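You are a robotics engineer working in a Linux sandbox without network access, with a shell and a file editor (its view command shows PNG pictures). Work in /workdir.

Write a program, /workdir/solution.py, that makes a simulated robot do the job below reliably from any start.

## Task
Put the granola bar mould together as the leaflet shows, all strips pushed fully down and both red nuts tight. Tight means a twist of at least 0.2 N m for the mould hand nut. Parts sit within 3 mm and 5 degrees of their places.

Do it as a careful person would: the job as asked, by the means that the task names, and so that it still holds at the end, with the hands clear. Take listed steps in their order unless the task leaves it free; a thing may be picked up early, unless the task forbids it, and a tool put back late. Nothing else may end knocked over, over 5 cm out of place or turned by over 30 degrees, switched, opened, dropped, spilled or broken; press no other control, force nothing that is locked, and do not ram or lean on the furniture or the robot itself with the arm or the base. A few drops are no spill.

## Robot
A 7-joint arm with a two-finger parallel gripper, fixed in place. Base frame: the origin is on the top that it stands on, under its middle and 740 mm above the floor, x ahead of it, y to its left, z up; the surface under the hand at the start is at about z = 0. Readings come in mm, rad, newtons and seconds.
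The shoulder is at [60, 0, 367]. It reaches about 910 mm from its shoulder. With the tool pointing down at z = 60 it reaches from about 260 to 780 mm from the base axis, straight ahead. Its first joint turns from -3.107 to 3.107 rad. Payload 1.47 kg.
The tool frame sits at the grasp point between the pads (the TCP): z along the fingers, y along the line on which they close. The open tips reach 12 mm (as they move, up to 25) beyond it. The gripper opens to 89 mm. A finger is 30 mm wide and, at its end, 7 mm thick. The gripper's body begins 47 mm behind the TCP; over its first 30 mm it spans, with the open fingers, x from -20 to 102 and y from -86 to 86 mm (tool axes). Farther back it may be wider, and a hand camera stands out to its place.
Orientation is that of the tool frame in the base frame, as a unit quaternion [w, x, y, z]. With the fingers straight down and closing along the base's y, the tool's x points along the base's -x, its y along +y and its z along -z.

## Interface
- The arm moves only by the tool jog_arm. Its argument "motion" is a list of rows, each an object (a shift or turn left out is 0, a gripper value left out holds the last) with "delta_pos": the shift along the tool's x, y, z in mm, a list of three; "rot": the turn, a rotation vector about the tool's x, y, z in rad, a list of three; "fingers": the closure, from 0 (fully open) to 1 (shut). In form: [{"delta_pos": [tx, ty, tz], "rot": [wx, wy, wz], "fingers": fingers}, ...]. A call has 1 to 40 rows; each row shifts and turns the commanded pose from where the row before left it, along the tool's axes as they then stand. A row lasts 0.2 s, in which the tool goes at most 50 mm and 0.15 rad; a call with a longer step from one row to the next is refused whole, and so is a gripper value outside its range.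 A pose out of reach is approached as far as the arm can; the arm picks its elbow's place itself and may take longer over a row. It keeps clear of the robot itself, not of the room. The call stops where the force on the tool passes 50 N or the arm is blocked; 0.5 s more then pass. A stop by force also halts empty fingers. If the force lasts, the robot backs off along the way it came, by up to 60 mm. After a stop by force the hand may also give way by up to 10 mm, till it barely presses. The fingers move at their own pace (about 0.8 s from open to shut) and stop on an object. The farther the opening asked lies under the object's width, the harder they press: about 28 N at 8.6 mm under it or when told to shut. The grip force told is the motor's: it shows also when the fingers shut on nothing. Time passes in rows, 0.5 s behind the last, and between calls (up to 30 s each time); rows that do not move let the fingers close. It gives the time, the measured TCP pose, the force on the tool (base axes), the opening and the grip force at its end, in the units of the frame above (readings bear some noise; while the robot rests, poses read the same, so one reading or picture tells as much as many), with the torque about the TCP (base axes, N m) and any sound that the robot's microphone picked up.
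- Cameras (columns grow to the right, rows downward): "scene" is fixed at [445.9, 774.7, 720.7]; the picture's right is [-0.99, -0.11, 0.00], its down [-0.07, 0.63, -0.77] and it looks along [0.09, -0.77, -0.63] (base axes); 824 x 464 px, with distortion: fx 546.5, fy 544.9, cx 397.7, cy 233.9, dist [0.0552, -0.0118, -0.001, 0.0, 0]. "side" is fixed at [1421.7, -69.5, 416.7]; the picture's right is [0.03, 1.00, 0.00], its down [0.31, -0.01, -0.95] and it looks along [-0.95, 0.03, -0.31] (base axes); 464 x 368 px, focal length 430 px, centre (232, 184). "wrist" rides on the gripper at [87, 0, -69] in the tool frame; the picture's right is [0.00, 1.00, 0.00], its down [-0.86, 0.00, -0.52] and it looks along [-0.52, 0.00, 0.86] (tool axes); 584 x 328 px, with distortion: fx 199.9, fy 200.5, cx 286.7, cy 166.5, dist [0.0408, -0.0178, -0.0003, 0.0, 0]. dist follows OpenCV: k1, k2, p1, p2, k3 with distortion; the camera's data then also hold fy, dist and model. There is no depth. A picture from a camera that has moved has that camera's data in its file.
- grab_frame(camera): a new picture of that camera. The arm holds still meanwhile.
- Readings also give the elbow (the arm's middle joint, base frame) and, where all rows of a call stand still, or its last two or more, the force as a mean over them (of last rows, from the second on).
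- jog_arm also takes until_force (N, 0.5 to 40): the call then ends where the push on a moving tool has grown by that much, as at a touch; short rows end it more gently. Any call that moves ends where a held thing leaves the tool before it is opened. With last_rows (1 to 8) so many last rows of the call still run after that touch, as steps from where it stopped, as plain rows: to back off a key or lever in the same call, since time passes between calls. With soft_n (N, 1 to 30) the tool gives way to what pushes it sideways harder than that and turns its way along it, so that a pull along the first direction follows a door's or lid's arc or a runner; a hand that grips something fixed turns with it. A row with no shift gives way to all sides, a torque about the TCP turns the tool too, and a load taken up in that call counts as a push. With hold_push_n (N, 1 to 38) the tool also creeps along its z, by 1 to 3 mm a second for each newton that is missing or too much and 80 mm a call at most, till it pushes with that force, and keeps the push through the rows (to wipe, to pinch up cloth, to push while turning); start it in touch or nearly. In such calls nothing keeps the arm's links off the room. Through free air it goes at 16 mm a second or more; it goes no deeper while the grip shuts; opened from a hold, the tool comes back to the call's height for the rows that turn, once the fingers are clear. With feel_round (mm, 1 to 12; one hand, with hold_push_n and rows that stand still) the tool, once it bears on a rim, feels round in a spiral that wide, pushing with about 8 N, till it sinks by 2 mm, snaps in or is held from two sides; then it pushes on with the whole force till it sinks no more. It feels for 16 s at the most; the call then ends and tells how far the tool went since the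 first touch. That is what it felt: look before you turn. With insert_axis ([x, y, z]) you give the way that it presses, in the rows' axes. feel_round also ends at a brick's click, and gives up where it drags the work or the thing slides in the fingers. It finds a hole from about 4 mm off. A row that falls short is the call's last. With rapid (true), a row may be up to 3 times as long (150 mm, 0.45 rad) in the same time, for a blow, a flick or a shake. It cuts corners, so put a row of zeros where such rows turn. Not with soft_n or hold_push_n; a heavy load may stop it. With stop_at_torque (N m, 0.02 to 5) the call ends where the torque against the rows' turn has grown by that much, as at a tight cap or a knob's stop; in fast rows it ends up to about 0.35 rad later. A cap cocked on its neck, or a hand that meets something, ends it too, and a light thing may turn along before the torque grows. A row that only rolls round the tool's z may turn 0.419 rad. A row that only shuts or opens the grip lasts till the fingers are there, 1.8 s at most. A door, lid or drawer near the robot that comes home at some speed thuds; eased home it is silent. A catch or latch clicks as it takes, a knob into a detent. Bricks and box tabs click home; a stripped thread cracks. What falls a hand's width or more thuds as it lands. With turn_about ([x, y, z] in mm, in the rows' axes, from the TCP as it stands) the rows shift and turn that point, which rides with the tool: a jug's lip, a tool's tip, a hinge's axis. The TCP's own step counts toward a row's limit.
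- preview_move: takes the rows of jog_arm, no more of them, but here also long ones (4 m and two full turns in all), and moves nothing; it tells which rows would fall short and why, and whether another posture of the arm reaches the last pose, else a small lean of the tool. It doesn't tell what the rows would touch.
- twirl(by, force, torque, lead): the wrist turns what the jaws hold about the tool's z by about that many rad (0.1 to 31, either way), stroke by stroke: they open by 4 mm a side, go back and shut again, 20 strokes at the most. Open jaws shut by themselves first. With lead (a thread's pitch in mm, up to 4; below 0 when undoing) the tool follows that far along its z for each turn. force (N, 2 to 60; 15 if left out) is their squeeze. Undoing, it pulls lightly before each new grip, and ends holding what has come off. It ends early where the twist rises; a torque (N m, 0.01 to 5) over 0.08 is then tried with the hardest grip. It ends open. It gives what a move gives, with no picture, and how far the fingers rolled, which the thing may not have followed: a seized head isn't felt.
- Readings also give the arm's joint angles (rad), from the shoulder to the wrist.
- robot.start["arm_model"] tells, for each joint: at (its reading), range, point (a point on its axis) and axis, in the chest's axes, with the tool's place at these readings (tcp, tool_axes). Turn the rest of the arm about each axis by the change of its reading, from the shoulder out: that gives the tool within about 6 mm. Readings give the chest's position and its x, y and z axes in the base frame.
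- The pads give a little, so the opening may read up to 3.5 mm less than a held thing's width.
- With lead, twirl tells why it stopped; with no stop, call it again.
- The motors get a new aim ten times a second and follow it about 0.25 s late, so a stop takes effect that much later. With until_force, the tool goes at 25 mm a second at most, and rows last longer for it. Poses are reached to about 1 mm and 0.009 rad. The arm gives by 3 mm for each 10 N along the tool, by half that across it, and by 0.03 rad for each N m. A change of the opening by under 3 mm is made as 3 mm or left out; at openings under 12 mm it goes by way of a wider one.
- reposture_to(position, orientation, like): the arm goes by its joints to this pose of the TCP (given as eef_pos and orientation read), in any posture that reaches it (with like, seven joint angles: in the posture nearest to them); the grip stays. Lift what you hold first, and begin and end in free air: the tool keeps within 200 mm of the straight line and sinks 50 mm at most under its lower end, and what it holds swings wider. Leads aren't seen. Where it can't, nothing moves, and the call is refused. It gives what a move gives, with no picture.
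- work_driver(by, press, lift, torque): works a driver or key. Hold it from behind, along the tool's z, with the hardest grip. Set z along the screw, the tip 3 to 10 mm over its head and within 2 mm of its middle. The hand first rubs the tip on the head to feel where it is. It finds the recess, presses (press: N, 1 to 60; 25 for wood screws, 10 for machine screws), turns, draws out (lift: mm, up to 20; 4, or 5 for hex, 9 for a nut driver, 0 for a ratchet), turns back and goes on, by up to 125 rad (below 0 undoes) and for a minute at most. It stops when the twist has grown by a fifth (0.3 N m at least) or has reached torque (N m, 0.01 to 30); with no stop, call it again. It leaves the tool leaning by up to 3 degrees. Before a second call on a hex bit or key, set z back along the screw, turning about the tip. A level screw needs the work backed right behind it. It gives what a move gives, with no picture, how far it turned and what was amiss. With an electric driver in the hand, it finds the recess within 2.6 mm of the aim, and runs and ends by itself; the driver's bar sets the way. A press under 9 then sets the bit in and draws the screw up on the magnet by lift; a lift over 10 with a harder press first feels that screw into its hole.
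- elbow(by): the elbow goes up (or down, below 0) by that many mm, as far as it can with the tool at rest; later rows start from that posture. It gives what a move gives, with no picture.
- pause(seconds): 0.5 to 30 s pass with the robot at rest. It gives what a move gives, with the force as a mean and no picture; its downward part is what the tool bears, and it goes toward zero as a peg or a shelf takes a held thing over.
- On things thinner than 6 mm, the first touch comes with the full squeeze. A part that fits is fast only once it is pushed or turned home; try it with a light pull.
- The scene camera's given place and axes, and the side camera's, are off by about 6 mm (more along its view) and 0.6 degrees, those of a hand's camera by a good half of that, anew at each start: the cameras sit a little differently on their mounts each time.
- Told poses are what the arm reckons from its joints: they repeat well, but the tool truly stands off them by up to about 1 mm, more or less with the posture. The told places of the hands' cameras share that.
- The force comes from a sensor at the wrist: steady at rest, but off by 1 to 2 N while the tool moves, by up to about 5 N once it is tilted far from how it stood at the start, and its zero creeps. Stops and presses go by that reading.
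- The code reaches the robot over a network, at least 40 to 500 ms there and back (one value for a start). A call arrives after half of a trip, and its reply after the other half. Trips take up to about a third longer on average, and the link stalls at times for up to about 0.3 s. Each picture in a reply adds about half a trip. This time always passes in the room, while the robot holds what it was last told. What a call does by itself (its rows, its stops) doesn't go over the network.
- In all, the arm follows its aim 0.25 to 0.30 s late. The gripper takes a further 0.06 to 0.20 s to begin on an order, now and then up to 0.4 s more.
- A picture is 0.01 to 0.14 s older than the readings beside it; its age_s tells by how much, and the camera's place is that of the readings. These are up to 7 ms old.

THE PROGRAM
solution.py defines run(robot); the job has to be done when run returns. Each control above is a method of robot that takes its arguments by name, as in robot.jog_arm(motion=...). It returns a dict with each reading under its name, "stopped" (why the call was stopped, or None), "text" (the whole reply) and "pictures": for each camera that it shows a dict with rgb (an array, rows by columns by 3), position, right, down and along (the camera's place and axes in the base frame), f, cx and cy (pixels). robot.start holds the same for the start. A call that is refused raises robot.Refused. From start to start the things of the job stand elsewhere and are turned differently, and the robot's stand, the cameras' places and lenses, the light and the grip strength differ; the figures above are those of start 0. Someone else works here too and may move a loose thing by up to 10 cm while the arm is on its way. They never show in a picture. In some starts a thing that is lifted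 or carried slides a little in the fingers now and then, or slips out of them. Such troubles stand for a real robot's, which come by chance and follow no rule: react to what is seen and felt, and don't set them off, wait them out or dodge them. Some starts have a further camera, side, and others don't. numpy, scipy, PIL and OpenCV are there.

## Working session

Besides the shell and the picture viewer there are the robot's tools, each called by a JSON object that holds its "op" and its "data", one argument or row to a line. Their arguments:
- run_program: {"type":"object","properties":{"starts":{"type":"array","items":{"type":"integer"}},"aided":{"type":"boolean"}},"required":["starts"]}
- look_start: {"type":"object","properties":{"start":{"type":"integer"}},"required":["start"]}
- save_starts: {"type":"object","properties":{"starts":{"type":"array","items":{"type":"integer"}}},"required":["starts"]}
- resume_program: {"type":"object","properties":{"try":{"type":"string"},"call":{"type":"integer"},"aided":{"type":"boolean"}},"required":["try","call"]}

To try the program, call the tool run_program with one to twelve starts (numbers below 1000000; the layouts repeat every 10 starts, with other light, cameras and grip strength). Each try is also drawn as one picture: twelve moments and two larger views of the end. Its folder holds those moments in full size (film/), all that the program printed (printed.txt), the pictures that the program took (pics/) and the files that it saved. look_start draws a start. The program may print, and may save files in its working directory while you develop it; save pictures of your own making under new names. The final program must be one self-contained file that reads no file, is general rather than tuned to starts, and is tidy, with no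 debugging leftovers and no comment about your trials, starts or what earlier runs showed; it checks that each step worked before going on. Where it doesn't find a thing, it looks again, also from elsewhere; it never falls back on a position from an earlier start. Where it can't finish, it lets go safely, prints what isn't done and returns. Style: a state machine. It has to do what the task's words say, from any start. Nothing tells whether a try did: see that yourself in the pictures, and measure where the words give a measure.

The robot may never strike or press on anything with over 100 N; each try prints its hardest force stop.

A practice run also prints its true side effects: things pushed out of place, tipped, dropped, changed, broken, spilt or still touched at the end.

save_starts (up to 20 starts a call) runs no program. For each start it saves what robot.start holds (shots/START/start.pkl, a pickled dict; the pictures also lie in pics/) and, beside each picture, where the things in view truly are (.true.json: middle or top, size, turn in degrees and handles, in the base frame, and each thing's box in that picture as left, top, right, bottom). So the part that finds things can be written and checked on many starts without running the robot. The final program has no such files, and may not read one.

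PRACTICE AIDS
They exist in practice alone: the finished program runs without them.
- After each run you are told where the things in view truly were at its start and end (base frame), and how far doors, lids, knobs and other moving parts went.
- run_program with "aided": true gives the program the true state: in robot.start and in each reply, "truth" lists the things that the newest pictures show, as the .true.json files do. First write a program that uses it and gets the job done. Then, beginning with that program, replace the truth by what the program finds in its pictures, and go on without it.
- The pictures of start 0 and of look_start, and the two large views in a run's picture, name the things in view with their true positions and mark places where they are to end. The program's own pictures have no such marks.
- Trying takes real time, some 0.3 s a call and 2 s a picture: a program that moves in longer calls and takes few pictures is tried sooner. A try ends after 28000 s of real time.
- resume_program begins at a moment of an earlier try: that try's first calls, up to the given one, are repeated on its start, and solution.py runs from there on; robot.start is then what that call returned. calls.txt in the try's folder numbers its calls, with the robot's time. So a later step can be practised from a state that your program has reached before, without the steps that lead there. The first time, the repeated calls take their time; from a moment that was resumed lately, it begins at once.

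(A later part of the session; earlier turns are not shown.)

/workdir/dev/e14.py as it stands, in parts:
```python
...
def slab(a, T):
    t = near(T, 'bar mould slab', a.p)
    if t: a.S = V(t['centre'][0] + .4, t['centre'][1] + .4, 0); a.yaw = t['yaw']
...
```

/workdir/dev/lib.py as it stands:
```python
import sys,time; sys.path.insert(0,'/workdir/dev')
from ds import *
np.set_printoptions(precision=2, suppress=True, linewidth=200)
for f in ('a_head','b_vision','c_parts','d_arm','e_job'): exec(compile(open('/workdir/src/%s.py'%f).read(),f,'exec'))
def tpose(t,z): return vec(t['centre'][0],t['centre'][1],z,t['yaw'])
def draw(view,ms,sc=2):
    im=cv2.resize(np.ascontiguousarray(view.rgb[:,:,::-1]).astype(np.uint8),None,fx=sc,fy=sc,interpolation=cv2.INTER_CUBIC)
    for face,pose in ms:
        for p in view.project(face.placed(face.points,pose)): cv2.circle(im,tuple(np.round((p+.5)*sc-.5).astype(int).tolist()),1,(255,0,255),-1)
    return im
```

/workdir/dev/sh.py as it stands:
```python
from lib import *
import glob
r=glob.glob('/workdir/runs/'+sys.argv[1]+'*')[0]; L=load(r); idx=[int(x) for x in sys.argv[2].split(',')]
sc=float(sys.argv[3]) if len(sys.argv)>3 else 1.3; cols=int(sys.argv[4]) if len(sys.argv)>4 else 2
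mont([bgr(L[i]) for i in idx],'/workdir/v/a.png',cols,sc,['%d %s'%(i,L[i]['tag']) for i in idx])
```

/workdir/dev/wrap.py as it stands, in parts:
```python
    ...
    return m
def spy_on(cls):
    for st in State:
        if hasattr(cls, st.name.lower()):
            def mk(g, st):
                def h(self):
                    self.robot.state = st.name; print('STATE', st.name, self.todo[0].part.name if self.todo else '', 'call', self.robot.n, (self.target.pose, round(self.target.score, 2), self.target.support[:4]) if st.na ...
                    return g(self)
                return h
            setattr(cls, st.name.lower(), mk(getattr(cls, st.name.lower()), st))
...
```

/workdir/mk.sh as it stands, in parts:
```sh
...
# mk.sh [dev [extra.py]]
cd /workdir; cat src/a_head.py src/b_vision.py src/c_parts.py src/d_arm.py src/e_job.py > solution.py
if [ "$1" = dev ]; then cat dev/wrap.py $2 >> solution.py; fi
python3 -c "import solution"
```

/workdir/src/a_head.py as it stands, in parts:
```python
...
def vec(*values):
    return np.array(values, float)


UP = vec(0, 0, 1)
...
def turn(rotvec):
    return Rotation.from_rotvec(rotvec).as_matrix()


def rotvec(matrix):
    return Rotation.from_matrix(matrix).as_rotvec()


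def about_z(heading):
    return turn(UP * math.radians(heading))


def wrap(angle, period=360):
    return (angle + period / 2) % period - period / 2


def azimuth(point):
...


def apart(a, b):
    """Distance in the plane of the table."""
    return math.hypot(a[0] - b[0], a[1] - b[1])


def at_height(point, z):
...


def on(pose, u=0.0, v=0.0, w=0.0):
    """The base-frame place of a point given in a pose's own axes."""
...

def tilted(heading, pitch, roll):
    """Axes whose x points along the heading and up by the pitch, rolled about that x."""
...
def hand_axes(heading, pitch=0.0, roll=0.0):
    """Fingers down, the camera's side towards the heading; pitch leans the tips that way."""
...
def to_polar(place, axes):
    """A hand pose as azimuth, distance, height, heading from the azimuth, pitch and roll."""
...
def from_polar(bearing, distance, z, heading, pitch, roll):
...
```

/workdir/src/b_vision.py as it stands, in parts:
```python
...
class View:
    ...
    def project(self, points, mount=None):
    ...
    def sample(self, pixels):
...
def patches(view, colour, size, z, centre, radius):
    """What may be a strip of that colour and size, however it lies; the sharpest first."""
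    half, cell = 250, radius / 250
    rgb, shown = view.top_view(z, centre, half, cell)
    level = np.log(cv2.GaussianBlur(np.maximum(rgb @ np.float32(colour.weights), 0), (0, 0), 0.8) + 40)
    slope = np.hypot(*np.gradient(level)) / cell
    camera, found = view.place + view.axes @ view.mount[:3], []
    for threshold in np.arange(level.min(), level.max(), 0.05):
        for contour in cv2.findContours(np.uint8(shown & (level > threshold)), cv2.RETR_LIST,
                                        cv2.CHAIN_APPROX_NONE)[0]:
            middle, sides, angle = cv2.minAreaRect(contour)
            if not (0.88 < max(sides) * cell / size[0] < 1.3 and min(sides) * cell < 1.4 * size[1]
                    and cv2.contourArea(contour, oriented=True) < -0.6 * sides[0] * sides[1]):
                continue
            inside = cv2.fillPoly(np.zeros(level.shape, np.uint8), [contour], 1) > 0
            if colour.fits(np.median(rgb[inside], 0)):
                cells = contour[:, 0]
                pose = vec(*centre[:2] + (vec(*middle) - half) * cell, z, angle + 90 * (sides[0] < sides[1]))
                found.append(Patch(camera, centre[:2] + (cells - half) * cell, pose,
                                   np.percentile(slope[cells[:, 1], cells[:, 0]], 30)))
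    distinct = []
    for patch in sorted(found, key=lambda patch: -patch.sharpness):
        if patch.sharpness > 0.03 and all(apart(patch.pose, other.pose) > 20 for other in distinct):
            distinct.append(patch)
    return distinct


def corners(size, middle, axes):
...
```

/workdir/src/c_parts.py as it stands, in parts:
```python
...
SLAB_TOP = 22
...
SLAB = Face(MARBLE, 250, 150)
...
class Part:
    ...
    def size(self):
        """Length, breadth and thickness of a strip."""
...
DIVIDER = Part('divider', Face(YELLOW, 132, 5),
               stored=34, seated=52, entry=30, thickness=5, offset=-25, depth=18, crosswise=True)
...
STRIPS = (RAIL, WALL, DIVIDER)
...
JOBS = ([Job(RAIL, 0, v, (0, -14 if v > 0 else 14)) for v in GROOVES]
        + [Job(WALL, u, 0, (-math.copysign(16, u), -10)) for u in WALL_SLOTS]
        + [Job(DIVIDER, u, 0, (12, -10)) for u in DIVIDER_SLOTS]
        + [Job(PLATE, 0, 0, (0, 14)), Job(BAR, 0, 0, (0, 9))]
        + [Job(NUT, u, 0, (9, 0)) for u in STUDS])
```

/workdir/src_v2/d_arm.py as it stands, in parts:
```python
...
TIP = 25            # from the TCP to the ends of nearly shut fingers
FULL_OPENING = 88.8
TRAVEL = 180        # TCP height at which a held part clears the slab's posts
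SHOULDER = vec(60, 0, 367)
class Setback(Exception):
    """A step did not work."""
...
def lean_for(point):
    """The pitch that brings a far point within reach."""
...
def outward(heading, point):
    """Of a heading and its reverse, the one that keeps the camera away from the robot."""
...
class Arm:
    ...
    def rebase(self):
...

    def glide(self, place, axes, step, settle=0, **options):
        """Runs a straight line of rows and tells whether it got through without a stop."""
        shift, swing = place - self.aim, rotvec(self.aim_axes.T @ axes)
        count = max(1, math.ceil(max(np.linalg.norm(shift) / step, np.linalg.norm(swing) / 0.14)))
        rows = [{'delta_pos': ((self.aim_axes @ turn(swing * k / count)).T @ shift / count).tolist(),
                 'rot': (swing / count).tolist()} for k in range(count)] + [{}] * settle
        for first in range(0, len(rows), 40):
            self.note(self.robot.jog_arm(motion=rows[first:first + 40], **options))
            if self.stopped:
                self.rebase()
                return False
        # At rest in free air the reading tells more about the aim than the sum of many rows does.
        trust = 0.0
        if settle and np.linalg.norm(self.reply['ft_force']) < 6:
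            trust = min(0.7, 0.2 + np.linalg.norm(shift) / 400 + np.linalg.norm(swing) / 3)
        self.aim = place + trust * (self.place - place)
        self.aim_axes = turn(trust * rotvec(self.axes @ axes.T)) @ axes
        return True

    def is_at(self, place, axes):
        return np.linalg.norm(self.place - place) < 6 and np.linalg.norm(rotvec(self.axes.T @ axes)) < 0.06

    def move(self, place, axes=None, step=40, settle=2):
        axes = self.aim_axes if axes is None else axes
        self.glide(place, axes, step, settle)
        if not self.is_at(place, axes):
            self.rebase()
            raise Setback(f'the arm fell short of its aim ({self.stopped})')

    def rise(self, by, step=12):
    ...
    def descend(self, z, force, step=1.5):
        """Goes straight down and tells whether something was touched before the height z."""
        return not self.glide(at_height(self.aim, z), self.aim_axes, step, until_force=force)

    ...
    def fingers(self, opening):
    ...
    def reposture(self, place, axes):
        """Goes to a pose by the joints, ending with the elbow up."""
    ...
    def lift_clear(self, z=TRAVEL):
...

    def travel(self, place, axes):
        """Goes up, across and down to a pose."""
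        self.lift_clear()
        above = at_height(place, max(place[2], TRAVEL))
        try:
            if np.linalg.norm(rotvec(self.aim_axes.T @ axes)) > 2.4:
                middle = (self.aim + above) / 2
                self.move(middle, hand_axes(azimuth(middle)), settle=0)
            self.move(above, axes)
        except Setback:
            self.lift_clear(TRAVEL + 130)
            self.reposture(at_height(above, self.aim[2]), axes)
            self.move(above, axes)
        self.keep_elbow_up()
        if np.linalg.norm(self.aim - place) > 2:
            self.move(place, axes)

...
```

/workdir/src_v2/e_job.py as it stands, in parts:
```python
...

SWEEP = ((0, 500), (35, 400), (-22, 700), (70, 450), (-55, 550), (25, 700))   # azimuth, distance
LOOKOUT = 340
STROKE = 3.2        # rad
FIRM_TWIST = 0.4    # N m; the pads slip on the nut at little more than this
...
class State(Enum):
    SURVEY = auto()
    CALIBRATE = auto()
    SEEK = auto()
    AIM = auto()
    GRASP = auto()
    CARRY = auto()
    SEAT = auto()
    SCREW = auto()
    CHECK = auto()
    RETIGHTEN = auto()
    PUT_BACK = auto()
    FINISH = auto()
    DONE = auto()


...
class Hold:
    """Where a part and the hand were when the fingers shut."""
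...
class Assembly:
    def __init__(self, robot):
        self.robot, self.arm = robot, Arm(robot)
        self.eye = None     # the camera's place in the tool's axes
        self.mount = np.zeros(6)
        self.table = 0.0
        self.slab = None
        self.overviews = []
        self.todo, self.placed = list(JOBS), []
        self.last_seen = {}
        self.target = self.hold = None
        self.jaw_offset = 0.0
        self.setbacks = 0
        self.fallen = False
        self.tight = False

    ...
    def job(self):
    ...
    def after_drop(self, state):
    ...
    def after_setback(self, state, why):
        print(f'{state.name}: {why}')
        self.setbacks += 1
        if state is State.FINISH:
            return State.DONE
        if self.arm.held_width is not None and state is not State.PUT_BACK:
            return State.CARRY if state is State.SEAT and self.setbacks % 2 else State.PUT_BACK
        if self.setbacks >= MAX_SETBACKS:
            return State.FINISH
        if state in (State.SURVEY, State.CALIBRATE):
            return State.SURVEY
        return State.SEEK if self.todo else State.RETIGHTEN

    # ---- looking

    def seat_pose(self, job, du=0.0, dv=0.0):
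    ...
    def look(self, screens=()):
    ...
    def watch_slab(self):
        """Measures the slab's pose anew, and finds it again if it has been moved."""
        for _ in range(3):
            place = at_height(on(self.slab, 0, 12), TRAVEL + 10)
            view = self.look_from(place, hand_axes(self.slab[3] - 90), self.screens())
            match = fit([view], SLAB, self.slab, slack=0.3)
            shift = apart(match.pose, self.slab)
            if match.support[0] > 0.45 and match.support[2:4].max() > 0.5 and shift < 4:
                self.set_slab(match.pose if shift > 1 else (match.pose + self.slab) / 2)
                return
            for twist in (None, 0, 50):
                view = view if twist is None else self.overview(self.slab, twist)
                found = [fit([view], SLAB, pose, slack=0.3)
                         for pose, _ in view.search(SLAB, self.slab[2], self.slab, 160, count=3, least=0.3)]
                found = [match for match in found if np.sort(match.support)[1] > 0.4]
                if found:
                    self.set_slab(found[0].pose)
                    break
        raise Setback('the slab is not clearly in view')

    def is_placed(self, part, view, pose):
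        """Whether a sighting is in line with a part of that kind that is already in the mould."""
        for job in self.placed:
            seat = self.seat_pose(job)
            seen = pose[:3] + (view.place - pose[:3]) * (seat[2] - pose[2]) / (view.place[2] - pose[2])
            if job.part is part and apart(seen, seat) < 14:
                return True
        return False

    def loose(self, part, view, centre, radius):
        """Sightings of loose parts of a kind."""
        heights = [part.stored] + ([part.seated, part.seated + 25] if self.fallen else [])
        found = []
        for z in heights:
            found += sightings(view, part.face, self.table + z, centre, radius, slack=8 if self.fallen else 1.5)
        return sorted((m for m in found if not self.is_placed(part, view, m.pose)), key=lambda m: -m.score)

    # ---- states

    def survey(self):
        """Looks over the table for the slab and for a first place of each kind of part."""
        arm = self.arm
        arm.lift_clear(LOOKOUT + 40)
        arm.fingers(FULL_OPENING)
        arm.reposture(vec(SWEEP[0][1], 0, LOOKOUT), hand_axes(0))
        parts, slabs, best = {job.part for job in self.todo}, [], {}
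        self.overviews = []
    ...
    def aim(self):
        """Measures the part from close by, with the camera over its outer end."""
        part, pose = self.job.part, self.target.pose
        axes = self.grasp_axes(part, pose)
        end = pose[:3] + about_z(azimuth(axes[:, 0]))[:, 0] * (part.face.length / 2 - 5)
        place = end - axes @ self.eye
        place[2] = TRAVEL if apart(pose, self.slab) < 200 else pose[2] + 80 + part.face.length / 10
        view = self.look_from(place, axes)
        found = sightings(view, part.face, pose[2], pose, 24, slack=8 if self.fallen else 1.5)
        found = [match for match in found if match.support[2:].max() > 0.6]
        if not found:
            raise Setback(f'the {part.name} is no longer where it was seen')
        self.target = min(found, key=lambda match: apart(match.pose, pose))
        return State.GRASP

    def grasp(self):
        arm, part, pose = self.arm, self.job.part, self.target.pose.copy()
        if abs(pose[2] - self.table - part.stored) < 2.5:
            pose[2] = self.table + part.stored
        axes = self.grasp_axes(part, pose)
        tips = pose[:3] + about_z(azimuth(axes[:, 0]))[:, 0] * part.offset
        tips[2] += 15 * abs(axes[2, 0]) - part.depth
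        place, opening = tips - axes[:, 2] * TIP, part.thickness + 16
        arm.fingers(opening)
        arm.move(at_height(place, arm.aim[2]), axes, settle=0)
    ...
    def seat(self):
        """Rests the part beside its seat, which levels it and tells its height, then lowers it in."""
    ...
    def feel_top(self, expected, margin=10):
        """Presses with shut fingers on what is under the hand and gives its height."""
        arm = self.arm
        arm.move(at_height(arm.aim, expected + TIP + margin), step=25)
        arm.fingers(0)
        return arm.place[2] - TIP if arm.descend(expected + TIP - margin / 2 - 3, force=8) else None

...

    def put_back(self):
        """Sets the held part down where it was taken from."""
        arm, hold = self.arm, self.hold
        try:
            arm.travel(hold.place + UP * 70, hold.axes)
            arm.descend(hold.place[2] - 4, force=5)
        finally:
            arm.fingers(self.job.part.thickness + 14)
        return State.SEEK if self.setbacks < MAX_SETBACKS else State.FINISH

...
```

```bash
cd /workdir; python3 - <<'E'
def sub(f, a, b):
    s=open(f).read(); assert s.count(a)==1, (f, a, s.count(a)); open(f,'w').write(s.replace(a,b))
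sub('src/b_vision.py','0.88 < max(sides) * cell / size[0] < 1.3','0.9 < max(sides) * cell / size[0] < 1.22')
# ---- arm
sub('src/d_arm.py','''    def glide(self, place, axes, step, settle=0, **options):
        """Runs a straight line of rows and tells whether it got through without a stop."""
        shift, swing = place - self.aim, rotvec(self.aim_axes.T @ axes)
        count = max(1, math.ceil(max(np.linalg.norm(shift) / step, np.linalg.norm(swing) / 0.14)))
        rows = [{'delta_pos': ((self.aim_axes @ turn(swing * k / count)).T @ shift / count).tolist(),
                 'rot': (swing / count).tolist()} for k in range(count)] + [{}] * settle
        for first in range(0, len(rows), 40):
''','''    def line(self, place, axes, step):
        shift, swing = place - self.aim, rotvec(self.aim_axes.T @ axes)
        count = max(1, math.ceil(max(np.linalg.norm(shift) / step, np.linalg.norm(swing) / 0.14)))
        return [(self.aim + shift * share, self.aim_axes @ turn(swing * share))
                for share in np.linspace(0, 1, count + 1)]

    def arc(self, place, axes):
        """A way round the base, on which the wrist does not wind up."""
        start, end = to_polar(self.aim, self.aim_axes), to_polar(place, axes)
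        change = end - start
        length = math.hypot(math.radians(change[0]) * max(start[1], end[1]), *change[1:3])
        swing = abs(change[0] + change[3]) + np.abs(change[4:]).sum()
        count = max(1, math.ceil(max(length / 40, swing / 8)))
        return [from_polar(*pose) for pose in np.linspace(start, end, count + 1)]

    def follow(self, way, settle=0, **options):
        """Runs through a list of poses and tells whether it got to the end without a stop."""
        rows = [{'delta_pos': (axes.T @ (to - place)).tolist(), 'rot': rotvec(axes.T @ to_axes).tolist()}
                for (place, axes), (to, to_axes) in zip(way, way[1:])] + [{}] * settle
        for first in range(0, len(rows), 40):
''')
sub('src/d_arm.py','''        trust = 0.0
        if settle and np.linalg.norm(self.reply['ft_force']) < 6:
            trust = min(0.7, 0.2 + np.linalg.norm(shift) / 400 + np.linalg.norm(swing) / 3)
''','''        (place, axes), trust = way[-1], 0.0
        if settle and np.linalg.norm(self.reply['ft_force']) < 6:
            trust = min(0.7, 0.2 + np.linalg.norm(place - self.aim) / 400
                        + np.linalg.norm(rotvec(self.aim_axes.T @ axes)) / 3)
''')
sub('src/d_arm.py','''    def is_at(self, place, axes):
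        return np.linalg.norm(self.place - place) < 6 and np.linalg.norm(rotvec(self.axes.T @ axes)) < 0.06

    def move(self, place, axes=None, step=40, settle=2):
        axes = self.aim_axes if axes is None else axes
        self.glide(place, axes, step, settle)
        if not self.is_at(place, axes):
            self.rebase()
            raise Setback(f'the arm fell short of its aim ({self.stopped})')
''','''    def reach(self, way, settle):
        self.follow(way, settle)
        place, axes = way[-1]
        if np.linalg.norm(self.place - place) > 6 or np.linalg.norm(rotvec(self.axes.T @ axes)) > 0.06:
            self.rebase()
            raise Setback(f'the arm fell short of its aim ({self.stopped or "out of reach"})')

    def move(self, place, axes=None, step=40, settle=2):
        self.reach(self.line(place, self.aim_axes if axes is None else axes, step), settle)
''')
sub('src/d_arm.py','''not self.glide(at_height(self.aim, z), self.aim_axes, step, until_force=force)''','''not self.follow(self.line(at_height(self.aim, z), self.aim_axes, step), until_force=force)''')
s=open('src/d_arm.py').read(); s=s[:s.index('    def travel(')]
s+='''    def elbow_is_up(self):
        sideways = about_z(azimuth(self.place - SHOULDER))[:, 1]
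        return abs((vec(*self.reply['elbow']) - SHOULDER) @ sideways) < 100

    def travel(self, place, axes):
        """Goes up, across and down to a pose, with the elbow up and so clear of the room."""
        self.lift_clear()
        above = at_height(place, max(place[2], TRAVEL))
        try:
            self.reach(self.arc(above, axes), settle=2)
            arrived = self.elbow_is_up()
        except Setback:
            arrived = False
        if not arrived:
            self.lift_clear(TRAVEL + 100)
            self.reposture(at_height(above, self.aim[2]), axes)
        if np.linalg.norm(self.aim - place) > 2:
            self.move(place, axes)
'''
open('src/d_arm.py','w').write(s)
# ---- job
f='src/e_job.py'
sub(f,'''SWEEP = ((0, 500), (35, 400), (-22, 700), (70, 450), (-55, 550), (25, 700))   # azimuth, distance
LOOKOUT = 340
''','''SWEEP = ((0, 500), (35, 400), (-22, 700), (5, 700), (55, 480))   # azimuth, distance
LOOKOUT = 340
LYING = 14          # usual height of a fallen strip
LEAN = 40           # degrees at which a flat strip is laid against the slab
''')
sub(f,'''    PUT_BACK = auto()
''','''    INSPECT = auto()
    RETRIEVE = auto()
    LAY_FLAT = auto()
    ERECT = auto()
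    PUT_BACK = auto()
''')
sub(f,'''        self.target = self.hold = None
''','''        self.target = self.lying = self.hold = None
''')
sub(f,'''            return State.SURVEY
        return State.SEEK if self.todo else State.RETIGHTEN
''','''            return State.SURVEY
        if state in (State.AIM, State.GRASP) and self.job.part in STRIPS:
            return State.INSPECT
        return State.SEEK if self.todo else State.RETIGHTEN
''')
sub(f,'''            seen = pose[:3] + (view.place - pose[:3]) * (seat[2] - pose[2]) / (view.place[2] - pose[2])
            if job.part is part and apart(seen, seat) < 14:
                return True
''','''            seen = pose[:3] + (view.place - pose[:3]) * (seat[2] - 6 - pose[2]) / (view.place[2] - pose[2])
            along, across, _ = np.abs((seen - seat[:3]) @ about_z(seat[3]))
            parallel = part.face.disc or abs(wrap(pose[3] - seat[3], 180)) < 10
            if job.part is part and parallel and along < part.face.length / 2 + 5 and across < 16:
                return True
''')
sub(f,'''([part.seated, part.seated + 25] if self.fallen else [])''','''([part.seated, part.seated + 25] if self.fallen and part not in STRIPS else [])''')
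sub(f,'''    # ---- states
''','''    def fallen_strips(self, part, view, centre, radius):
        found = patches(view, part.face.colour, part.size, self.table + LYING, centre, radius)
        return [patch for patch in found if not self.is_placed(part, view, patch.pose)]

    # ---- states
''')
sub(f,'''            if found:
                self.target = found[0]
                self.last_seen[part] = found[0].pose
                return State.AIM
            self.fallen = True
''','''            if found:
                self.target = self.last_seen[part] = found[0].pose
                return State.AIM
            self.fallen = True
            found = self.fallen_strips(part, view, view.place, 420) if part in STRIPS else []
            if found:
                self.target = self.last_seen[part] = found[0].pose
                return State.INSPECT
''')
sub(f,'''part, pose = self.job.part, self.target.pose
''','''part, pose = self.job.part, self.target
''')
sub(f,'''self.target = min(found, key=lambda match: apart(match.pose, pose))''','''self.target = min(found, key=lambda match: apart(match.pose, pose)).pose''')
sub(f,'''self.job.part, self.target.pose.copy()''','''self.job.part, self.target.copy()''')
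sub(f,'''margin / 2 - 3, force=8)''','''margin / 2 - 3, force=8, step=1)''')
sub(f,'''    def put_back(self):
''','''    def inspect(self):
        """Finds how a strip lies, from its outlines in three pictures."""
        arm, part, pose = self.arm, self.job.part, self.target
        arm.lift_clear()
        arm.fingers(FULL_OPENING)
        heading = outward(pose[3], pose)
        axes, outlines = hand_axes(heading, 20), []
        z = TRAVEL - 20 if apart(pose, self.slab) < 220 else self.table + 120
        for shift in (0, 50, -50):
            place = at_height(pose[:3] + about_z(heading) @ vec(15, shift, 0) - axes @ self.eye, z)
            (arm.move if outlines else arm.travel)(place, axes)
            found = [patch for patch in self.fallen_strips(part, self.look(), pose, 170)
                     if apart(patch.pose, pose) < 50]
            if not found:
                raise Setback(f'the {part.name} is no longer where it was seen')
            outlines.append(min(found, key=lambda patch: apart(patch.pose, pose)))
            pose = outlines[0].pose
        middle, heading, pitch, roll, miss = fit_box(part.size, outlines)
        if miss > 2.5:
            raise Setback(f'the pictures of the {part.name} do not agree')
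        self.fallen, self.lying = True, (middle, tilted(heading, pitch, roll))
        self.target = self.last_seen[part] = vec(*middle + UP * part.size[1] / 2, heading)
        return State.AIM if abs(roll) > 80 and abs(pitch) < 3 and self.setbacks < 4 else State.RETRIEVE

    def retrieve(self):
        """Takes a fallen strip, whether the fingers catch it by its edges or by its faces."""
        arm, part, (middle, lie) = self.arm, self.job.part, self.lying
        axes = hand_axes(outward(self.target[3], middle), lean_for(middle))
        section = corners(part.size * vec(0, 1, 1), middle, lie)
        low, high = section[:, 2].min(), section[:, 2].max()
        opening = np.ptp(section @ axes[:, 1]) + 12
        tips = at_height(middle, max(low - 2, high - 16) + 15 * abs(axes[2, 0]))
        place = tips - axes[:, 2] * TIP
        arm.fingers(opening)
        arm.move(at_height(place, arm.aim[2]), axes, settle=0)
        arm.move(place + UP * 32, axes)
        if arm.descend(place[2], force=5):
            arm.rise(1.8)
        on_table = arm.place[2] < self.table + TIP + 3
        arm.fingers(0)
        if not part.thickness - 2 < arm.width < part.size[1] + 2.5:
            arm.fingers(opening)
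            raise Setback(f'the fingers did not shut on the {part.name}')
        self.hold, arm.held_width = Hold(self.target, arm.place.copy(), arm.axes.copy()), arm.width
        arm.rise(22)
        return State.ERECT if on_table and arm.width > part.size[1] - 2 else State.LAY_FLAT

    def beside_slab(self, inward, z):
        """A point at the slab's free long side, where no strip that is in the mould is in the way."""
        return on(self.slab, np.clip(self.job.u, -50, 50), inward - SLAB.width / 2, z - SLAB_TOP)

    def leaning_hand(self, heading, lean):
        """The hand along the slab, its tips leaning towards it."""
        return turn(about_z(self.slab[3])[:, 0] * math.radians(lean)) @ hand_axes(heading)

    def lay_flat(self):
        """Lets the strip sink flat on the table, where it can be taken by its edges with the very tips."""
        arm, part = self.arm, self.job.part
        self.watch_slab()
        heading = outward(self.slab[3], self.slab)
        axes, spot = self.leaning_hand(heading, 25), self.beside_slab(-40, 0)
        arm.travel(spot - axes[:, 2] * TIP + UP * 50, axes)
        arm.descend(spot[2] + TIP - 5, force=4, step=2)
        arm.rise(4)
        arm.fingers(part.size[1] + 8)
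        arm.rise(30, step=6)
        self.target = self.last_seen[part] = vec(*spot + UP * LYING, heading)
        return State.INSPECT

    def slotted_side(self, part):
        """The sign of the tool's y towards the slots of a strip that is held flat."""
        arm, view, dips = self.arm, self.look(), []
        for side in (1, -1):
            points = np.array([(x, side * (part.size[1] / 2 - 7), TIP + 1 - part.thickness) for x in range(-8, 57)])
            level = view.sample(view.project(arm.place + points @ arm.axes.T)[None])[0] @ vec(*part.face.colour.weights)
            dips.append((np.minimum(level[:-14], level[14:]) - level[7:-7]).max())
        print('  dips', dips)
        return 1 if dips[0] > dips[1] else -1

    def erect(self):
        """Leans the flat strip on the slab's edge, pushes its foot in, and stands it clear of the slab."""
        arm, part = self.arm, self.job.part
        _, breadth, thickness = part.size
        foot = self.slotted_side(part) * (1 if part.crosswise else -1)
        self.watch_slab()
        inward = about_z(self.slab[3])[:, 1]
        axes = self.leaning_hand(self.slab[3] + (0 if foot > 0 else 180), LEAN)
        upward = -foot * axes[:, 1]

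        def hand_at(x, z, opening):
            """The TCP's place when the tip of the lower pad is at x, z."""
            return self.beside_slab(x, z) + upward * opening / 2 - axes[:, 2] * TIP

        arm.travel(hand_at(-18.5, 30, breadth), axes)
        if not arm.descend(hand_at(-18.5, 3, breadth)[2], force=3):
            raise Setback(f'the {part.name} does not touch the slab')
        self.look()
        arm.rise(1)
        arm.fingers(breadth + 6)
        self.look()
        arm.move(hand_at(-14, 6.5, breadth + 6), step=2)
        self.look()
        arm.fingers(breadth - 3)
        arm.move(hand_at(-1.5 - thickness, 6.5, breadth - 3), step=2)
        self.look()
        arm.move(arm.aim - axes[:, 2] * 50, step=10, settle=0)
        self.look()
        arm.fingers(thickness + 16)
        axes = hand_axes(azimuth(axes[:, 0]))
        arm.move(self.beside_slab(-1 - thickness / 2, 65 + TIP), axes)
        arm.move(self.beside_slab(-1 - thickness / 2, breadth + 8 + TIP), axes)
        arm.descend(self.slab[2] + TIP - 3, force=5, step=1)
        arm.rise(1.5)
        self.look()
        arm.fingers(0)
        if abs(arm.width - thickness) > 2:
            arm.fingers(thickness + 16)
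            raise Setback(f'the {part.name} has not come upright')
        arm.move(arm.aim - inward * 35 + UP, step=5)
        arm.descend(arm.aim[2] - 5, force=3, step=1)
        arm.fingers(thickness + 14)
        self.target = self.last_seen[part] = vec(*at_height(arm.place, self.table + breadth), self.slab[3])
        arm.rise(20, step=5)
        arm.fingers(FULL_OPENING)
        return State.AIM

    def put_back(self):
''')
s=open('dev/wrap.py').read()
s=s.replace("""(self.target.pose, round(self.target.score, 2), self.target.support[:4]) if st.name in ('AIM', 'GRASP', 'ERECT')""","""self.target if st.name in ('AIM', 'GRASP', 'INSPECT')""")
s=s.replace("def spy_on(","""_fit_box = fit_box
def fit_box(size, outlines):
    r = _fit_box(size, outlines); print('  box', r[0], np.array(r[1:]), [round(float(p.sharpness), 2) for p in outlines]); return r
def restore(job, n, mount, slab, table, jaw=0.5):
    job.placed, job.todo = JOBS[:n], JOBS[n:]; job.mount = vec(*mount) / vec(1, 1, 1, 1000, 1000, 1000); job.slab = vec(*slab); job.table = table; job.jaw_offset = jaw; job.eye = vec(87, 0, -69)
def run_from(job, state, stop=lambda job, state: False):
    while state is not State.DONE and not stop(job, state):
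        try: state = getattr(job, state.name.lower())()
        except Dropped: state = job.after_drop(state)
        except (Setback, job.robot.Refused) as why: state = job.after_setback(state, why)
def spy_on(""")
open('dev/wrap.py','w').write(s)
E
cat > dev/x3.py <<'E'
def dev_main(job):
    restore(job, 8, (3.51, -0.93, 0.19, -1.37, 1.71, -1.53), (463.33, -75.44, 21.2, 134.9), -0.8)
    job.last_seen[DIVIDER] = vec(726, -252, 33, 132)
    run_from(job, State.SEEK, lambda job, state: len(job.placed) > 8 or job.setbacks > 1)
E
./mk.sh dev dev/x3.py
```

```text
(no output)
```

{"op": "resume_program", "data": {
  "try": "023_start23",
  "call": 307
}}

```text
start 23: the program ran to its end; ended at 822 s after 146 calls; force stops 0; side effects: none; picture: runs/028_start23/film.png
truly, at the start (base frame, mm): end wall middle [797.0, -187.0, 19.0], turned 133.0 degrees; bar divider middle [774.0, -208.0, 19.0], turned 133.0 degrees; end wall middle [751.0, -229.0, 19.0], turned 133.0 degrees; bar divider middle [729.0, -250.0, 19.0], turned 133.0 degrees; bar divider middle [706.0, -271.0, 19.0], turned 133.0 degrees; bar divider middle [683.0, -293.0, 19.0], turned 133.0 degrees; long rail middle [660.0, -314.0, 22.0], turned 133.0 degrees; long rail middle [638.0, -335.0, 22.0], turned 133.0 degrees; long rail middle [615.0, -356.0, 22.0], turned 133.0 degrees; pressing plate middle [295.0, 159.0, 21.0], turned 134.0 degrees; clamp bar middle [205.0, 94.0, 20.0], turned 134.0 degrees; mould hand nut middle [396.0, 195.0, 14.0], turned 134.0 degrees; mould hand nut middle [334.0, 259.0, 14.0], turned 134.0 degrees; bar mould fittings tray middle [270.0, 156.0, 8.0], turned 134.0 degrees; bar mould slab middle [463.0, -74.0, 53.0], turned 135.0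 degrees
truly, at the end (base frame, mm): end wall middle [522.0, -134.0, 37.0], turned -135.0 degrees; bar divider middle [451.0, -63.0, 37.0], turned -135.0 degrees; end wall middle [404.0, -15.0, 37.0], turned -135.0 degrees; bar divider middle [475.0, -86.0, 37.0], turned -135.0 degrees; bar divider middle [428.0, -40.0, 37.0], turned -135.0 degrees; bar divider middle [498.0, -109.0, 37.0], turned -135.0 degrees; long rail middle [463.0, -75.0, 34.0], turned 135.0 degrees; long rail middle [427.0, -112.0, 34.0], turned 135.0 degrees; long rail middle [500.0, -38.0, 34.0], turned 135.0 degrees; pressing plate middle [295.0, 159.0, 21.0], turned 134.0 degrees; clamp bar middle [205.0, 94.0, 20.0], turned 134.0 degrees; mould hand nut middle [396.0, 195.0, 14.0], turned 134.0 degrees; mould hand nut middle [334.0, 259.0, 14.0], turned 134.0 degrees; bar mould slab middle [463.0, -74.0, 53.0], turned 135.0 degrees; bar mould leaflet middle [306.0, -295.0, 133.0], turned 130.0 degrees; bar mould parts tray middle [705.0, -273.0, 7.0], turned 133.0 degrees
divider: slipped out of the fingers in ERECT
```

```bash
cd /workdir; cut -c1-165 runs/028_start23/out.txt | sed 's/stopped in row/STOP/; s/ Tz [-0-9.]*//' | head -150
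```

```text
STATE SEEK divider call 0 
   1 4  [455.9, -105.4, 179.5] F [0.0, -0.2, 0.3] w 0.0 t 573.3 J [  5   3 -20 140   3  36 -62]  
   2 1  [455.9, -105.5, 179.9] F [0.1, -0.3, 0.5] w 88.8 t 575.3 J [  5   3 -20 140   3  36 -62]  
   3 4  [456.6, -104.8, 280.4] F [0.0, -0.6, 0.7] w 88.8 t 576.9 J [  5  -8 -19 134  -3  54 -57]  
   4 13  [642.5, -222.7, 339.9] F [-0.1, -0.2, 0.3] w 88.8 t 580.2 J [  2  17 -25 102  11  43  -9]  
   5 pic 0
STATE INSPECT divider call 5 [ 655.82 -299.75   13.2   132.83]
   6 1  [642.4, -222.6, 339.9] F [-0.2, -0.3, 0.3] w 88.8 t 581.9 J [  2  17 -25 102  11  43  -9]  
   7 7  [626.7, -267.7, 179.9] F [0.2, -0.4, 0.0] w 88.8 t 584.0 J [  5  34 -30 108  18  25  13]  
   8 4  [627.3, -268.5, 119.0] F [0.0, -0.2, 0.2] w 88.8 t 585.7 J [  1  41 -25 107  22  18  11]  
   9 pic 1
   10 4  [663.7, -233.5, 119.0] F [-0.2, -0.3, 0.0] w 88.8 t 587.6 J [  5  45 -27 101  21  21  17]  
   11 pic 2
   12 5  [590.5, -301.4, 119.6] F [0.2, -0.3, 0.0] w 88.8 t 589.7 J [ -5  38 -23 112  22  15   6]  
   13 pic 3
  box [ 656.39 -299.72   14.01] [132.5    0.01  31.47   0.28] [0.33, 0.37, 0.31]
STATE RETRIEVE divider call 13 
   14 1  [590.6, -301.5, 119.6] F [0.1, -0.4, 0.1] w 40.0 t 591.9 J [ -5  38 -23 112  22  15   6]  
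   15 3  [656.8, -299.3, 119.2] F [0.1, -0.4, 1.0] w 40.0 t 593.3 J [-13  54 -21  74  20  54  11]  
   16 4  [656.0, -299.6, 65.4] F [-0.2, -0.3, 0.7] w 40.0 t 594.8 J [-14  60 -19  73  21  49  10]  
   17 22 {'until_force': 5} [656.4, -300.3, 37.2] F [-0.4, -0.8, 1.1] w 40.0 t 600.0 J [-14  63 -18  71  21  47  10] STOP 22: the force on the tool
   18 1  [656.6, -299.7, 37.8] F [-0.1, -0.3, 0.4] w 40.0 t 601.0 J [-14  63 -18  71  21  47  10]  
   19 1  [661.1, -300.6, 48.1] F [-0.2, 1.2, 11.4] w 4.8 t 602.7 J [-14  63 -18  71  21  47  10]  
   20 2  [657.1, -300.0, 60.6] F [0.1, -0.1, 0.3] w 4.8 t 604.0 J [-14  61 -19  72  21  49  10]  
STATE LAY_FLAT divider call 20 
   21 4  [657.2, -300.1, 179.7] F [-0.1, -0.4, 0.1] w 4.8 t 605.5 J [-13  49 -21  72  18  60  12]  
   22 14  [456.3, -83.0, 189.8] F [0.2, -0.4, 0.2] w 4.8 t 609.0 J [ -4   1  -8 141   0  38 -56]  
   23 pic 4
  fit watch_slab [463.56 -75.62  21.11 134.95] [1.   0.1  0.87 0.76] 
   24 17  [587.5, -21.5, 179.5] F [0.3, -0.8, 0.1] w 4.8 t 613.5 J [ 13  36 -11  92 -11  72  53]  
   25 5  [587.3, -20.9, 71.9] F [0.2, -0.5, 0.2] w 4.8 t 615.2 J [ 12  47 -10  92 -10  60  55]  
   26 27 {'until_force': 4} [587.4, -20.9, 44.7] F [0.3, -0.4, 0.1] w 5.2 t 619.3 J [ 12  50 -10  92 -10  58  56] STOP 17: the force on the tool c
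   27 1  [587.0, -21.4, 49.6] F [0.4, -0.5, 0.3] w 5.2 t 620.2 J [ 12  50 -10  92  -9  58  55]  
   28 1  [586.9, -21.5, 49.3] F [0.2, -0.6, 0.4] w 38.0 t 621.6 J [ 12  50 -10  92  -9  58  55]  
   29 5  [587.5, -21.7, 78.9] F [0.4, -0.4, 0.4] w 38.0 t 623.4 J [ 12  46 -11  92  -9  61  55]  
STATE INSPECT divider call 29 [579.61 -29.16  13.2  -45.08]
   30 4  [588.0, -22.9, 180.7] F [0.3, -0.7, 0.5] w 38.0 t 625.1 J [ 13  36 -12  92 -10  72  53]  
   31 1  [588.0, -22.8, 180.4] F [0.1, -0.4, 0.5] w 88.4 t 626.6 J [ 13  36 -12  92 -10  72  53]  
   32 8  [550.3, -0.4, 180.9] F [0.3, -0.1, 0.0] w 88.4 t 629.0 J [ 20  12 -18 134 -28  23  73]  
   33 3  [550.3, 0.8, 159.9] F [0.1, -0.5, 0.1] w 88.4 t 630.3 J [ 20  15 -18 134 -29  21  75]  
   34 pic 5
   35 4  [587.0, 40.4, 160.0] F [0.1, -0.4, 0.2] w 88.4 t 632.2 J [ 22  21 -15 125 -26  25  76]  
   36 pic 6
   37 5  [515.4, -30.1, 160.1] F [0.2, -0.2, 0.2] w 88.4 t 634.4 J [ 20  10 -22 142 -35  17  76]  
   38 pic 7
  box [580.53 -24.78   2.94] [134.39  -0.08   6.55   0.25] [0.2, 0.21, 0.19]
STATE RETRIEVE divider call 38 
   39 1  [515.5, -30.1, 160.0] F [0.2, -0.3, 0.1] w 42.8 t 636.4 J [ 20  10 -22 142 -35  18  76]  
   40 3  [580.4, -25.2, 159.9] F [0.0, -0.4, 0.6] w 42.8 t 637.7 J [  3  23  -6 116   4  41  40]  
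   41 5  [580.8, -24.6, 53.9] F [0.1, -0.4, 0.4] w 42.8 t 639.5 J [  2  37  -5 115   6  28  38]  
   42 22 {'until_force': 5} [581.0, -24.7, 23.3] F [-0.2, -0.2, 1.1] w 42.8 t 644.9 J [  2  42  -4 114   7  25  38] STOP 22: the force on the tool
   43 1  [580.5, -24.7, 25.7] F [0.0, -0.5, 0.3] w 42.8 t 645.9 J [  2  41  -4 114   7  25  38]  
   44 1  [580.7, -24.8, 25.8] F [-0.1, -0.5, 0.6] w 30.0 t 647.2 J [  2  41  -4 114   7  25  38]  
   45 2  [580.6, -24.8, 47.3] F [0.0, -0.1, 0.4] w 30.0 t 648.4 J [  2  38  -5 115   7  27  38]  
STATE ERECT divider call 45 
   46 pic 8
  dips [np.float64(96.79023437499997), np.float64(0.14140625000000284)]
   47 5  [579.8, -25.5, 179.7] F [0.2, -0.3, 0.3] w 30.0 t 650.4 J [  4  21  -7 116   4  44  40]  
   48 14  [457.5, -84.2, 190.0] F [-0.2, -0.2, 0.7] w 0.0 t 653.4 J [-10   1  -2 141   1  38 -55] STOP 12: the held thing left the tool; the comman
divider: slipped out of the fingers in ERECT
STATE SEEK divider call 48 
   49 1  [457.2, -84.4, 189.8] F [-0.2, -0.4, 0.5] w 88.8 t 655.3 J [-10   1  -2 141   1  37 -56]  
   50 3  [457.1, -84.7, 279.6] F [0.1, -0.5, 0.4] w 88.8 t 656.7 J [-10  -9  -2 135   0  54 -55]  
   51 12  [407.9, -75.8, 339.4] F [0.1, 0.1, 0.4] w 88.8 t 659.8 J [-19 -38   6 155   7  44  -8]  
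   52 pic 9
STATE INSPECT divider call 52 [ 497.94 -122.78   13.2    34.59]
   53 1  [408.0, -75.8, 339.4] F [-0.1, 0.2, 0.2] w 88.8 t 661.4 J [-19 -38   6 155   7  44  -8]  
   54 8  [463.7, -146.7, 180.5] F [-0.4, -0.1, 0.5] w 88.8 t 663.7 J [  3   3 -27 144  41  28 -94]  
   55 3  [461.8, -146.6, 160.5] F [-0.2, 0.0, 0.7] w 88.8 t 665.1 J [  2   7 -25 143  47  27 -99]  
   56 pic 10
   57 4  [426.7, -103.0, 159.9] F [-0.2, -0.2, 0.6] w 88.8 t 667.0 J [  5  -2 -23 154  45  21 -94]  
   58 pic 11
   59 5  [483.9, -185.2, 160.3] F [-0.3, 0.2, 0.6] w 88.8 t 669.2 J [  -1   13  -26  135   47   32 -102]  
   60 pic 12
  box [ 494.67 -119.69   54.66] [34.74  0.96  5.73  0.29] [0.21, 0.21, 0.23]
STATE RETRIEVE divider call 60 
   61 1  [483.8, -185.3, 160.2] F [-0.3, 0.0, 0.6] w 42.0 t 671.2 J [  -2   13  -26  135   48   32 -102]  
   62 3  [495.0, -120.3, 160.8] F [-0.2, 0.0, 0.2] w 42.0 t 672.5 J [ 17  15 -32 132  13  36 -60]  
   63 4  [494.8, -119.5, 106.2] F [-0.2, -0.1, 0.7] w 42.0 t 674.1 J [ 13  23 -27 132  21  29 -66]  
   64 22 {'until_force': 5} [495.8, -119.6, 75.7] F [-0.8, 0.2, 5.0] w 42.0 t 679.2 J [ 10  28 -23 131  26  25 -69]  
   65 1  [495.7, -118.9, 77.0] F [-2.9, 1.1, 9.7] w 30.0 t 681.0 J [  9  28 -22 131  26  25 -69]  
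   66 2  [494.7, -119.4, 95.4] F [0.1, -0.3, 0.5] w 30.0 t 682.1 J [ 11  25 -25 132  23  28 -67]  
STATE LAY_FLAT divider call 66 
   67 3  [494.6, -119.8, 180.0] F [-0.4, -0.1, 0.3] w 30.0 t 683.5 J [ 16  12 -32 131  10  39 -58]  
   68 4  [454.7, -83.8, 189.1] F [0.0, -0.1, 0.2] w 30.0 t 685.1 J [ 19   1 -31 141   1  38 -58]  
   69 pic 13
  fit watch_slab [463.44 -75.65  21.07 134.95] [1.   0.1  0.92 0.79] 
   70 17  [586.7, -21.2, 179.8] F [-0.1, -0.5, 0.1] w 30.0 t 689.7 J [ 31  40 -34  92   4  71  43]  
   71 5  [587.0, -21.9, 71.8] F [-0.1, -0.5, 0.2] w 30.0 t 691.4 J [ 27  51 -29  92   8  60  44]  
   72 27 {'until_force': 4} [587.1, -22.4, 31.2] F [-0.5, -0.2, 1.0] w 30.0 t 696.8 J [ 26  56 -28  91   9  57  45] STOP 24: the force on the tool
   73 1  [587.0, -22.5, 35.2] F [-0.1, -0.2, 0.2] w 30.0 t 697.8 J [ 26  56 -28  91   9  57  45]  
   74 1  [587.0, -22.4, 35.0] F [-0.1, -0.1, 0.2] w 38.0 t 698.9 J [ 26  56 -28  91   9  57  45]  
   75 5  [587.0, -22.1, 65.0] F [-0.2, -0.4, 0.2] w 38.0 t 700.7 J [ 27  52 -29  92   8  59  45]  
STATE INSPECT divider call 75 [579.6  -29.2   13.2  -45.07]
   76 4  [587.5, -22.2, 180.4] F [-0.1, -0.8, 0.5] w 38.0 t 702.2 J [ 29  40 -32  92   3  71  44]  
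   77 1  [587.7, -22.5, 180.3] F [-0.1, -0.3, 0.1] w 88.4 t 703.8 J [ 29  40 -32  92   3  71  44]  
   78 8  [550.5, 1.7, 179.7] F [0.1, -0.1, 0.1] w 88.4 t 706.1 J [ 48  16 -44 135 -14  21  63]  
   79 3  [550.5, 2.0, 159.8] F [-0.1, 0.0, 0.0] w 88.4 t 707.5 J [ 46  19 -41 136 -12  18  63]  
   80 pic 14
   81 4  [584.3, 36.7, 160.2] F [-0.3, 0.0, 0.0] w 88.4 t 709.4 J [ 44  24 -36 127  -7  22  62]  
   82 pic 15
   83 5  [513.8, -34.8, 159.9] F [-0.1, -0.1, 0.0] w 88.4 t 711.5 J [ 47  13 -48 144 -18  14  63]  
   84 pic 16
  box [578.26 -29.71   3.86] [134.76  -0.22  -5.23   0.26] [0.19, 0.21, 0.18]
STATE RETRIEVE divider call 84 
   85 1  [513.9, -34.9, 159.8] F [0.0, -0.2, 0.0] w 42.8 t 713.5 J [ 47  13 -48 144 -18  14  63]  
   86 3  [578.7, -29.6, 160.1] F [-0.3, -0.3, 0.9] w 42.8 t 714.8 J [ 20  25 -24 116  15  42  31]  
   87 5  [578.2, -30.4, 55.5] F [-0.2, -0.1, 0.4] w 42.8 t 716.5 J [ 15  38 -17 115  22  29  26]  
   88 22 {'until_force': 5} [578.9, -29.7, 23.8] F [-0.8, 0.2, 2.6] w 42.8 t 721.7 J [ 14  43 -16 114  26  27  24]  
   89 1  [579.8, -30.5, 24.8] F [-0.7, 0.0, 4.9] w 30.0 t 723.2 J [ 14  43 -17 113  25  27  24]  
   90 2  [577.9, -29.8, 44.5] F [-0.1, -0.4, 0.5] w 30.0 t 724.4 J [ 15  40 -18 115  24  29  25]  
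STATE ERECT divider call 90 
   91 pic 17
  dips [np.float64(-0.9494140625000114), np.float64(121.29755859375)]
   92 5  [577.9, -29.8, 179.5] F [-0.1, -0.2, 0.2] w 30.0 t 726.5 J [ 21  23 -26 116  14  44  32]  
   93 14  [455.9, -84.4, 189.1] F [0.2, -0.4, 0.3] w 30.0 t 730.0 J [  9   1 -21 141   1  38 -58]  
   94 pic 18
  fit watch_slab [463.34 -75.56  21.1  134.96] [1.   0.1  0.89 0.84] 
   95 19  [567.5, -40.1, 180.1] F [0.4, -0.6, 0.0] w 30.0 t 734.8 J [ 23  45 -23  84 -10  85  51]  
   96 6  [567.4, -41.7, 57.5] F [0.6, -0.4, 0.0] w 30.0 t 736.8 J [ 21  58 -20  83  -8  73  54]  
   97 18 {'until_force': 3} [569.9, -40.4, 33.6] F [0.9, -0.1, 0.2] w 30.0 t 741.4 J [ 20  61 -20  80  -7  72  55] STOP 18: the force on the tool 
   98 pic 19
   99 1  [568.8, -40.5, 34.7] F [0.5, -0.6, 0.0] w 30.0 t 742.7 J [ 20  61 -20  81  -7  72  55]  
   100 1  [569.0, -40.3, 34.8] F [0.8, -0.4, 0.8] w 36.0 t 744.4 J [ 20  61 -20  80  -7  72  55]  
   101 pic 20
   102 7  [561.4, -46.7, 36.2] F [0.7, -0.3, 0.2] w 36.0 t 746.9 J [ 20  59 -20  83  -8  71  55]  
   103 pic 21
   104 1  [561.5, -46.6, 36.1] F [0.8, -0.3, 0.1] w 27.2 t 748.3 J [ 20  59 -20  83  -8  71  55]  
   105 5  [559.0, -49.0, 34.2] F [0.5, -0.6, -0.1] w 27.2 t 750.1 J [ 20  59 -20  84  -8  70  55]  
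   106 pic 22
   107 5  [581.4, -26.5, 71.9] F [0.3, -0.5, 0.0] w 27.2 t 752.1 J [ 21  59 -20  77  -7  78  54]  
   108 pic 23
   109 1  [581.6, -26.7, 71.9] F [0.5, -0.5, 0.1] w 21.2 t 753.5 J [ 21  59 -20  77  -7  78  54]  
   110 7  [552.8, -55.5, 89.4] F [0.1, -0.3, 0.2] w 21.2 t 755.7 J [  4  29 -10 122  10  30  32]  
   111 3  [553.4, -54.7, 61.7] F [0.1, -0.4, 0.4] w 21.2 t 757.0 J [  3  33  -9 121  11  26  31]  
   112 19 {'until_force': 5} [554.0, -54.7, 46.9] F [0.1, -0.3, 0.8] w 21.2 t 761.1 J [  2  36  -8 121  11  25  30] STOP 17: the force on the tool 
   113 1  [553.9, -54.5, 48.1] F [0.1, -0.5, 0.3] w 21.2 t 762.1 J [  2  36  -8 121  11  25  30]  
   114 pic 24
   115 1  [554.0, -54.5, 49.4] F [0.1, -0.4, 1.0] w 4.8 t 763.7 J [  3  35  -8 121  11  25  30]  
   116 10  [578.2, -29.9, 49.0] F [-0.1, -0.5, 0.4] w 4.8 t 766.5 J [  5  38  -8 115  11  27  34]  
   117 5 {'until_force': 3} [578.5, -30.0, 49.0] F [-0.1, -0.3, 0.7] w 4.8 t 768.0 J [  5  38  -8 115  11  27  34] STOP 4: the force on the tool c
   118 1  [578.5, -30.1, 48.9] F [-0.1, -0.3, 0.3] w 18.9 t 769.1 J [  5  38  -8 115  11  27  34]  
   119 4  [578.3, -29.9, 68.9] F [-0.2, -0.1, 0.2] w 18.9 t 770.6 J [  6  35  -9 116  10  30  34]  
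   120 1  [578.3, -30.1, 69.0] F [-0.2, -0.1, 0.2] w 88.8 t 772.4 J [  6  35  -9 116  10  30  34]  
STATE AIM divider call 120 [578.5  -30.1   29.2  134.95]
   121 4  [577.5, -29.5, 179.6] F [-0.1, -0.2, 0.1] w 88.8 t 773.9 J [  8  21 -12 116   6  44  37]  
   122 3  [560.1, -10.7, 179.8] F [0.1, -0.3, 0.1] w 88.8 t 775.2 J [ 10  18 -12 120   6  42  40]  
   123 pic 25
STATE GRASP divider call 123 [576.2  -29.3   23.91 134.95]
   124 1  [559.9, -10.9, 179.5] F [0.2, -0.3, 0.3] w 20.4 t 777.2 J [ 10  18 -12 121   6  42  40]  
```

```bash
cd /workdir; sed -n 151,200p runs/028_start23/out.txt | cut -c1-150 | sed 's/stopped in row/STOP/; s/ Tz [-0-9.]*//'; cd dev; python3 sh.py 028_start23 1,17,19,20,21,22,23,24,25 0.85 3
```

```text
   125 1  [558.9, -11.9, 179.5] F [0.1, -0.4, 0.4] w 20.4 t 778.2 J [ 10  18 -12 121   5  42  40]  
   126 5  [559.2, -11.8, 63.2] F [0.0, -0.4, 0.4] w 20.4 t 779.9 J [  7  33  -8 121  10  26  36]  
   127 11 {'until_force': 7} [558.9, -11.9, 31.1] F [0.2, -0.3, 0.5] w 20.4 t 782.9 J [  6  38  -7 120  12  23  36]  
   128 1  [558.8, -11.9, 31.1] F [0.2, -0.3, 0.5] w 4.8 t 784.2 J [  6  38  -7 120  12  23  36]  
   129 pic 26
  fit grasp [576.07 -29.96  27.37 134.46] [0.73 0.79 1.   1.  ] 
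   130 2  [559.0, -11.5, 53.1] F [-0.1, -0.3, 0.2] w 4.8 t 785.7 J [  7  35  -8 121  11  25  36]  
STATE CARRY divider call 130 
   131 5  [558.6, -11.2, 180.7] F [0.0, -0.4, 0.0] w 4.8 t 787.6 J [ 10  18 -12 121   6  42  40]  
   132 14  [453.6, -84.2, 189.4] F [0.2, -0.1, 0.2] w 4.8 t 791.1 J [ -3   0  -9 142   0  37 -57]  
   133 pic 27
  fit watch_slab [463.32 -75.49  21.07 134.89] [0.94 0.08 0.89 0.68] 
STATE SEAT divider call 133 (array([463.35, -75.53,  21.2 , 134.92]), 'table -0.8 jaw 0.50')
   134 3  [479.3, -111.3, 179.8] F [-0.1, -0.3, 0.0] w 4.8 t 792.9 J [ -5   7 -10 135   2  38 -61]  
   135 16 {'until_force': 8} [478.6, -111.5, 107.5] F [0.1, -0.4, 0.0] w 4.8 t 796.8 J [ -6  18  -8 136   6  26 -64]  
   136 19 {'until_force': 8} [479.3, -111.4, 83.3] F [0.2, -0.3, 0.8] w 4.8 t 801.8 J [ -7  22  -7 136   7  22 -65] STOP 19: the fo
   137 1  [478.9, -111.0, 87.1] F [0.1, -0.2, 0.0] w 4.8 t 802.7 J [ -7  21  -7 136   7  23 -65]  
   138 3  [480.1, -127.8, 87.2] F [0.2, -0.1, 0.1] w 4.8 t 804.1 J [ -9  22  -7 135   7  23 -67]  
   139 26 {'until_force': 5} [480.2, -127.6, 53.1] F [-0.4, -0.4, 0.7] w 4.8 t 809.8 J [-10  28  -6 134   8  18 -68] STOP 25: the fo
   140 1  [480.2, -127.6, 53.1] F [-0.2, -0.2, 0.2] w 18.9 t 811.2 J [-10  28  -6 134   8  18 -68]  
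STATE CHECK divider call 140 
   141 4  [479.1, -127.0, 100.7] F [0.0, -0.4, 0.2] w 18.9 t 812.8 J [ -9  20  -8 135   6  25 -66]  
   142 1  [480.2, -127.6, 100.8] F [-0.1, -0.2, 0.3] w 18.9 t 813.7 J [ -9  20  -8 135   6  25 -66]  
   143 3  [479.8, -127.7, 90.0] F [0.1, -0.2, 0.2] w 18.9 t 815.0 J [ -9  22  -7 135   6  24 -66]  
   144 1  [479.8, -127.7, 90.0] F [0.1, -0.2, 0.3] w 0.0 t 816.4 J [ -9  22  -7 135   6  24 -66]  
   145 24 {'until_force': 8} [480.3, -128.6, 76.0] F [0.1, -0.3, 0.5] w 0.0 t 820.9 J [-10  24  -6 134   7  22 -67] STOP 19: the for
   146 1  [480.0, -128.4, 85.6] F [0.0, -0.2, 0.3] w 0.0 t 821.9 J [-10  22  -7 135   6  23 -67]  
divider is in place
```

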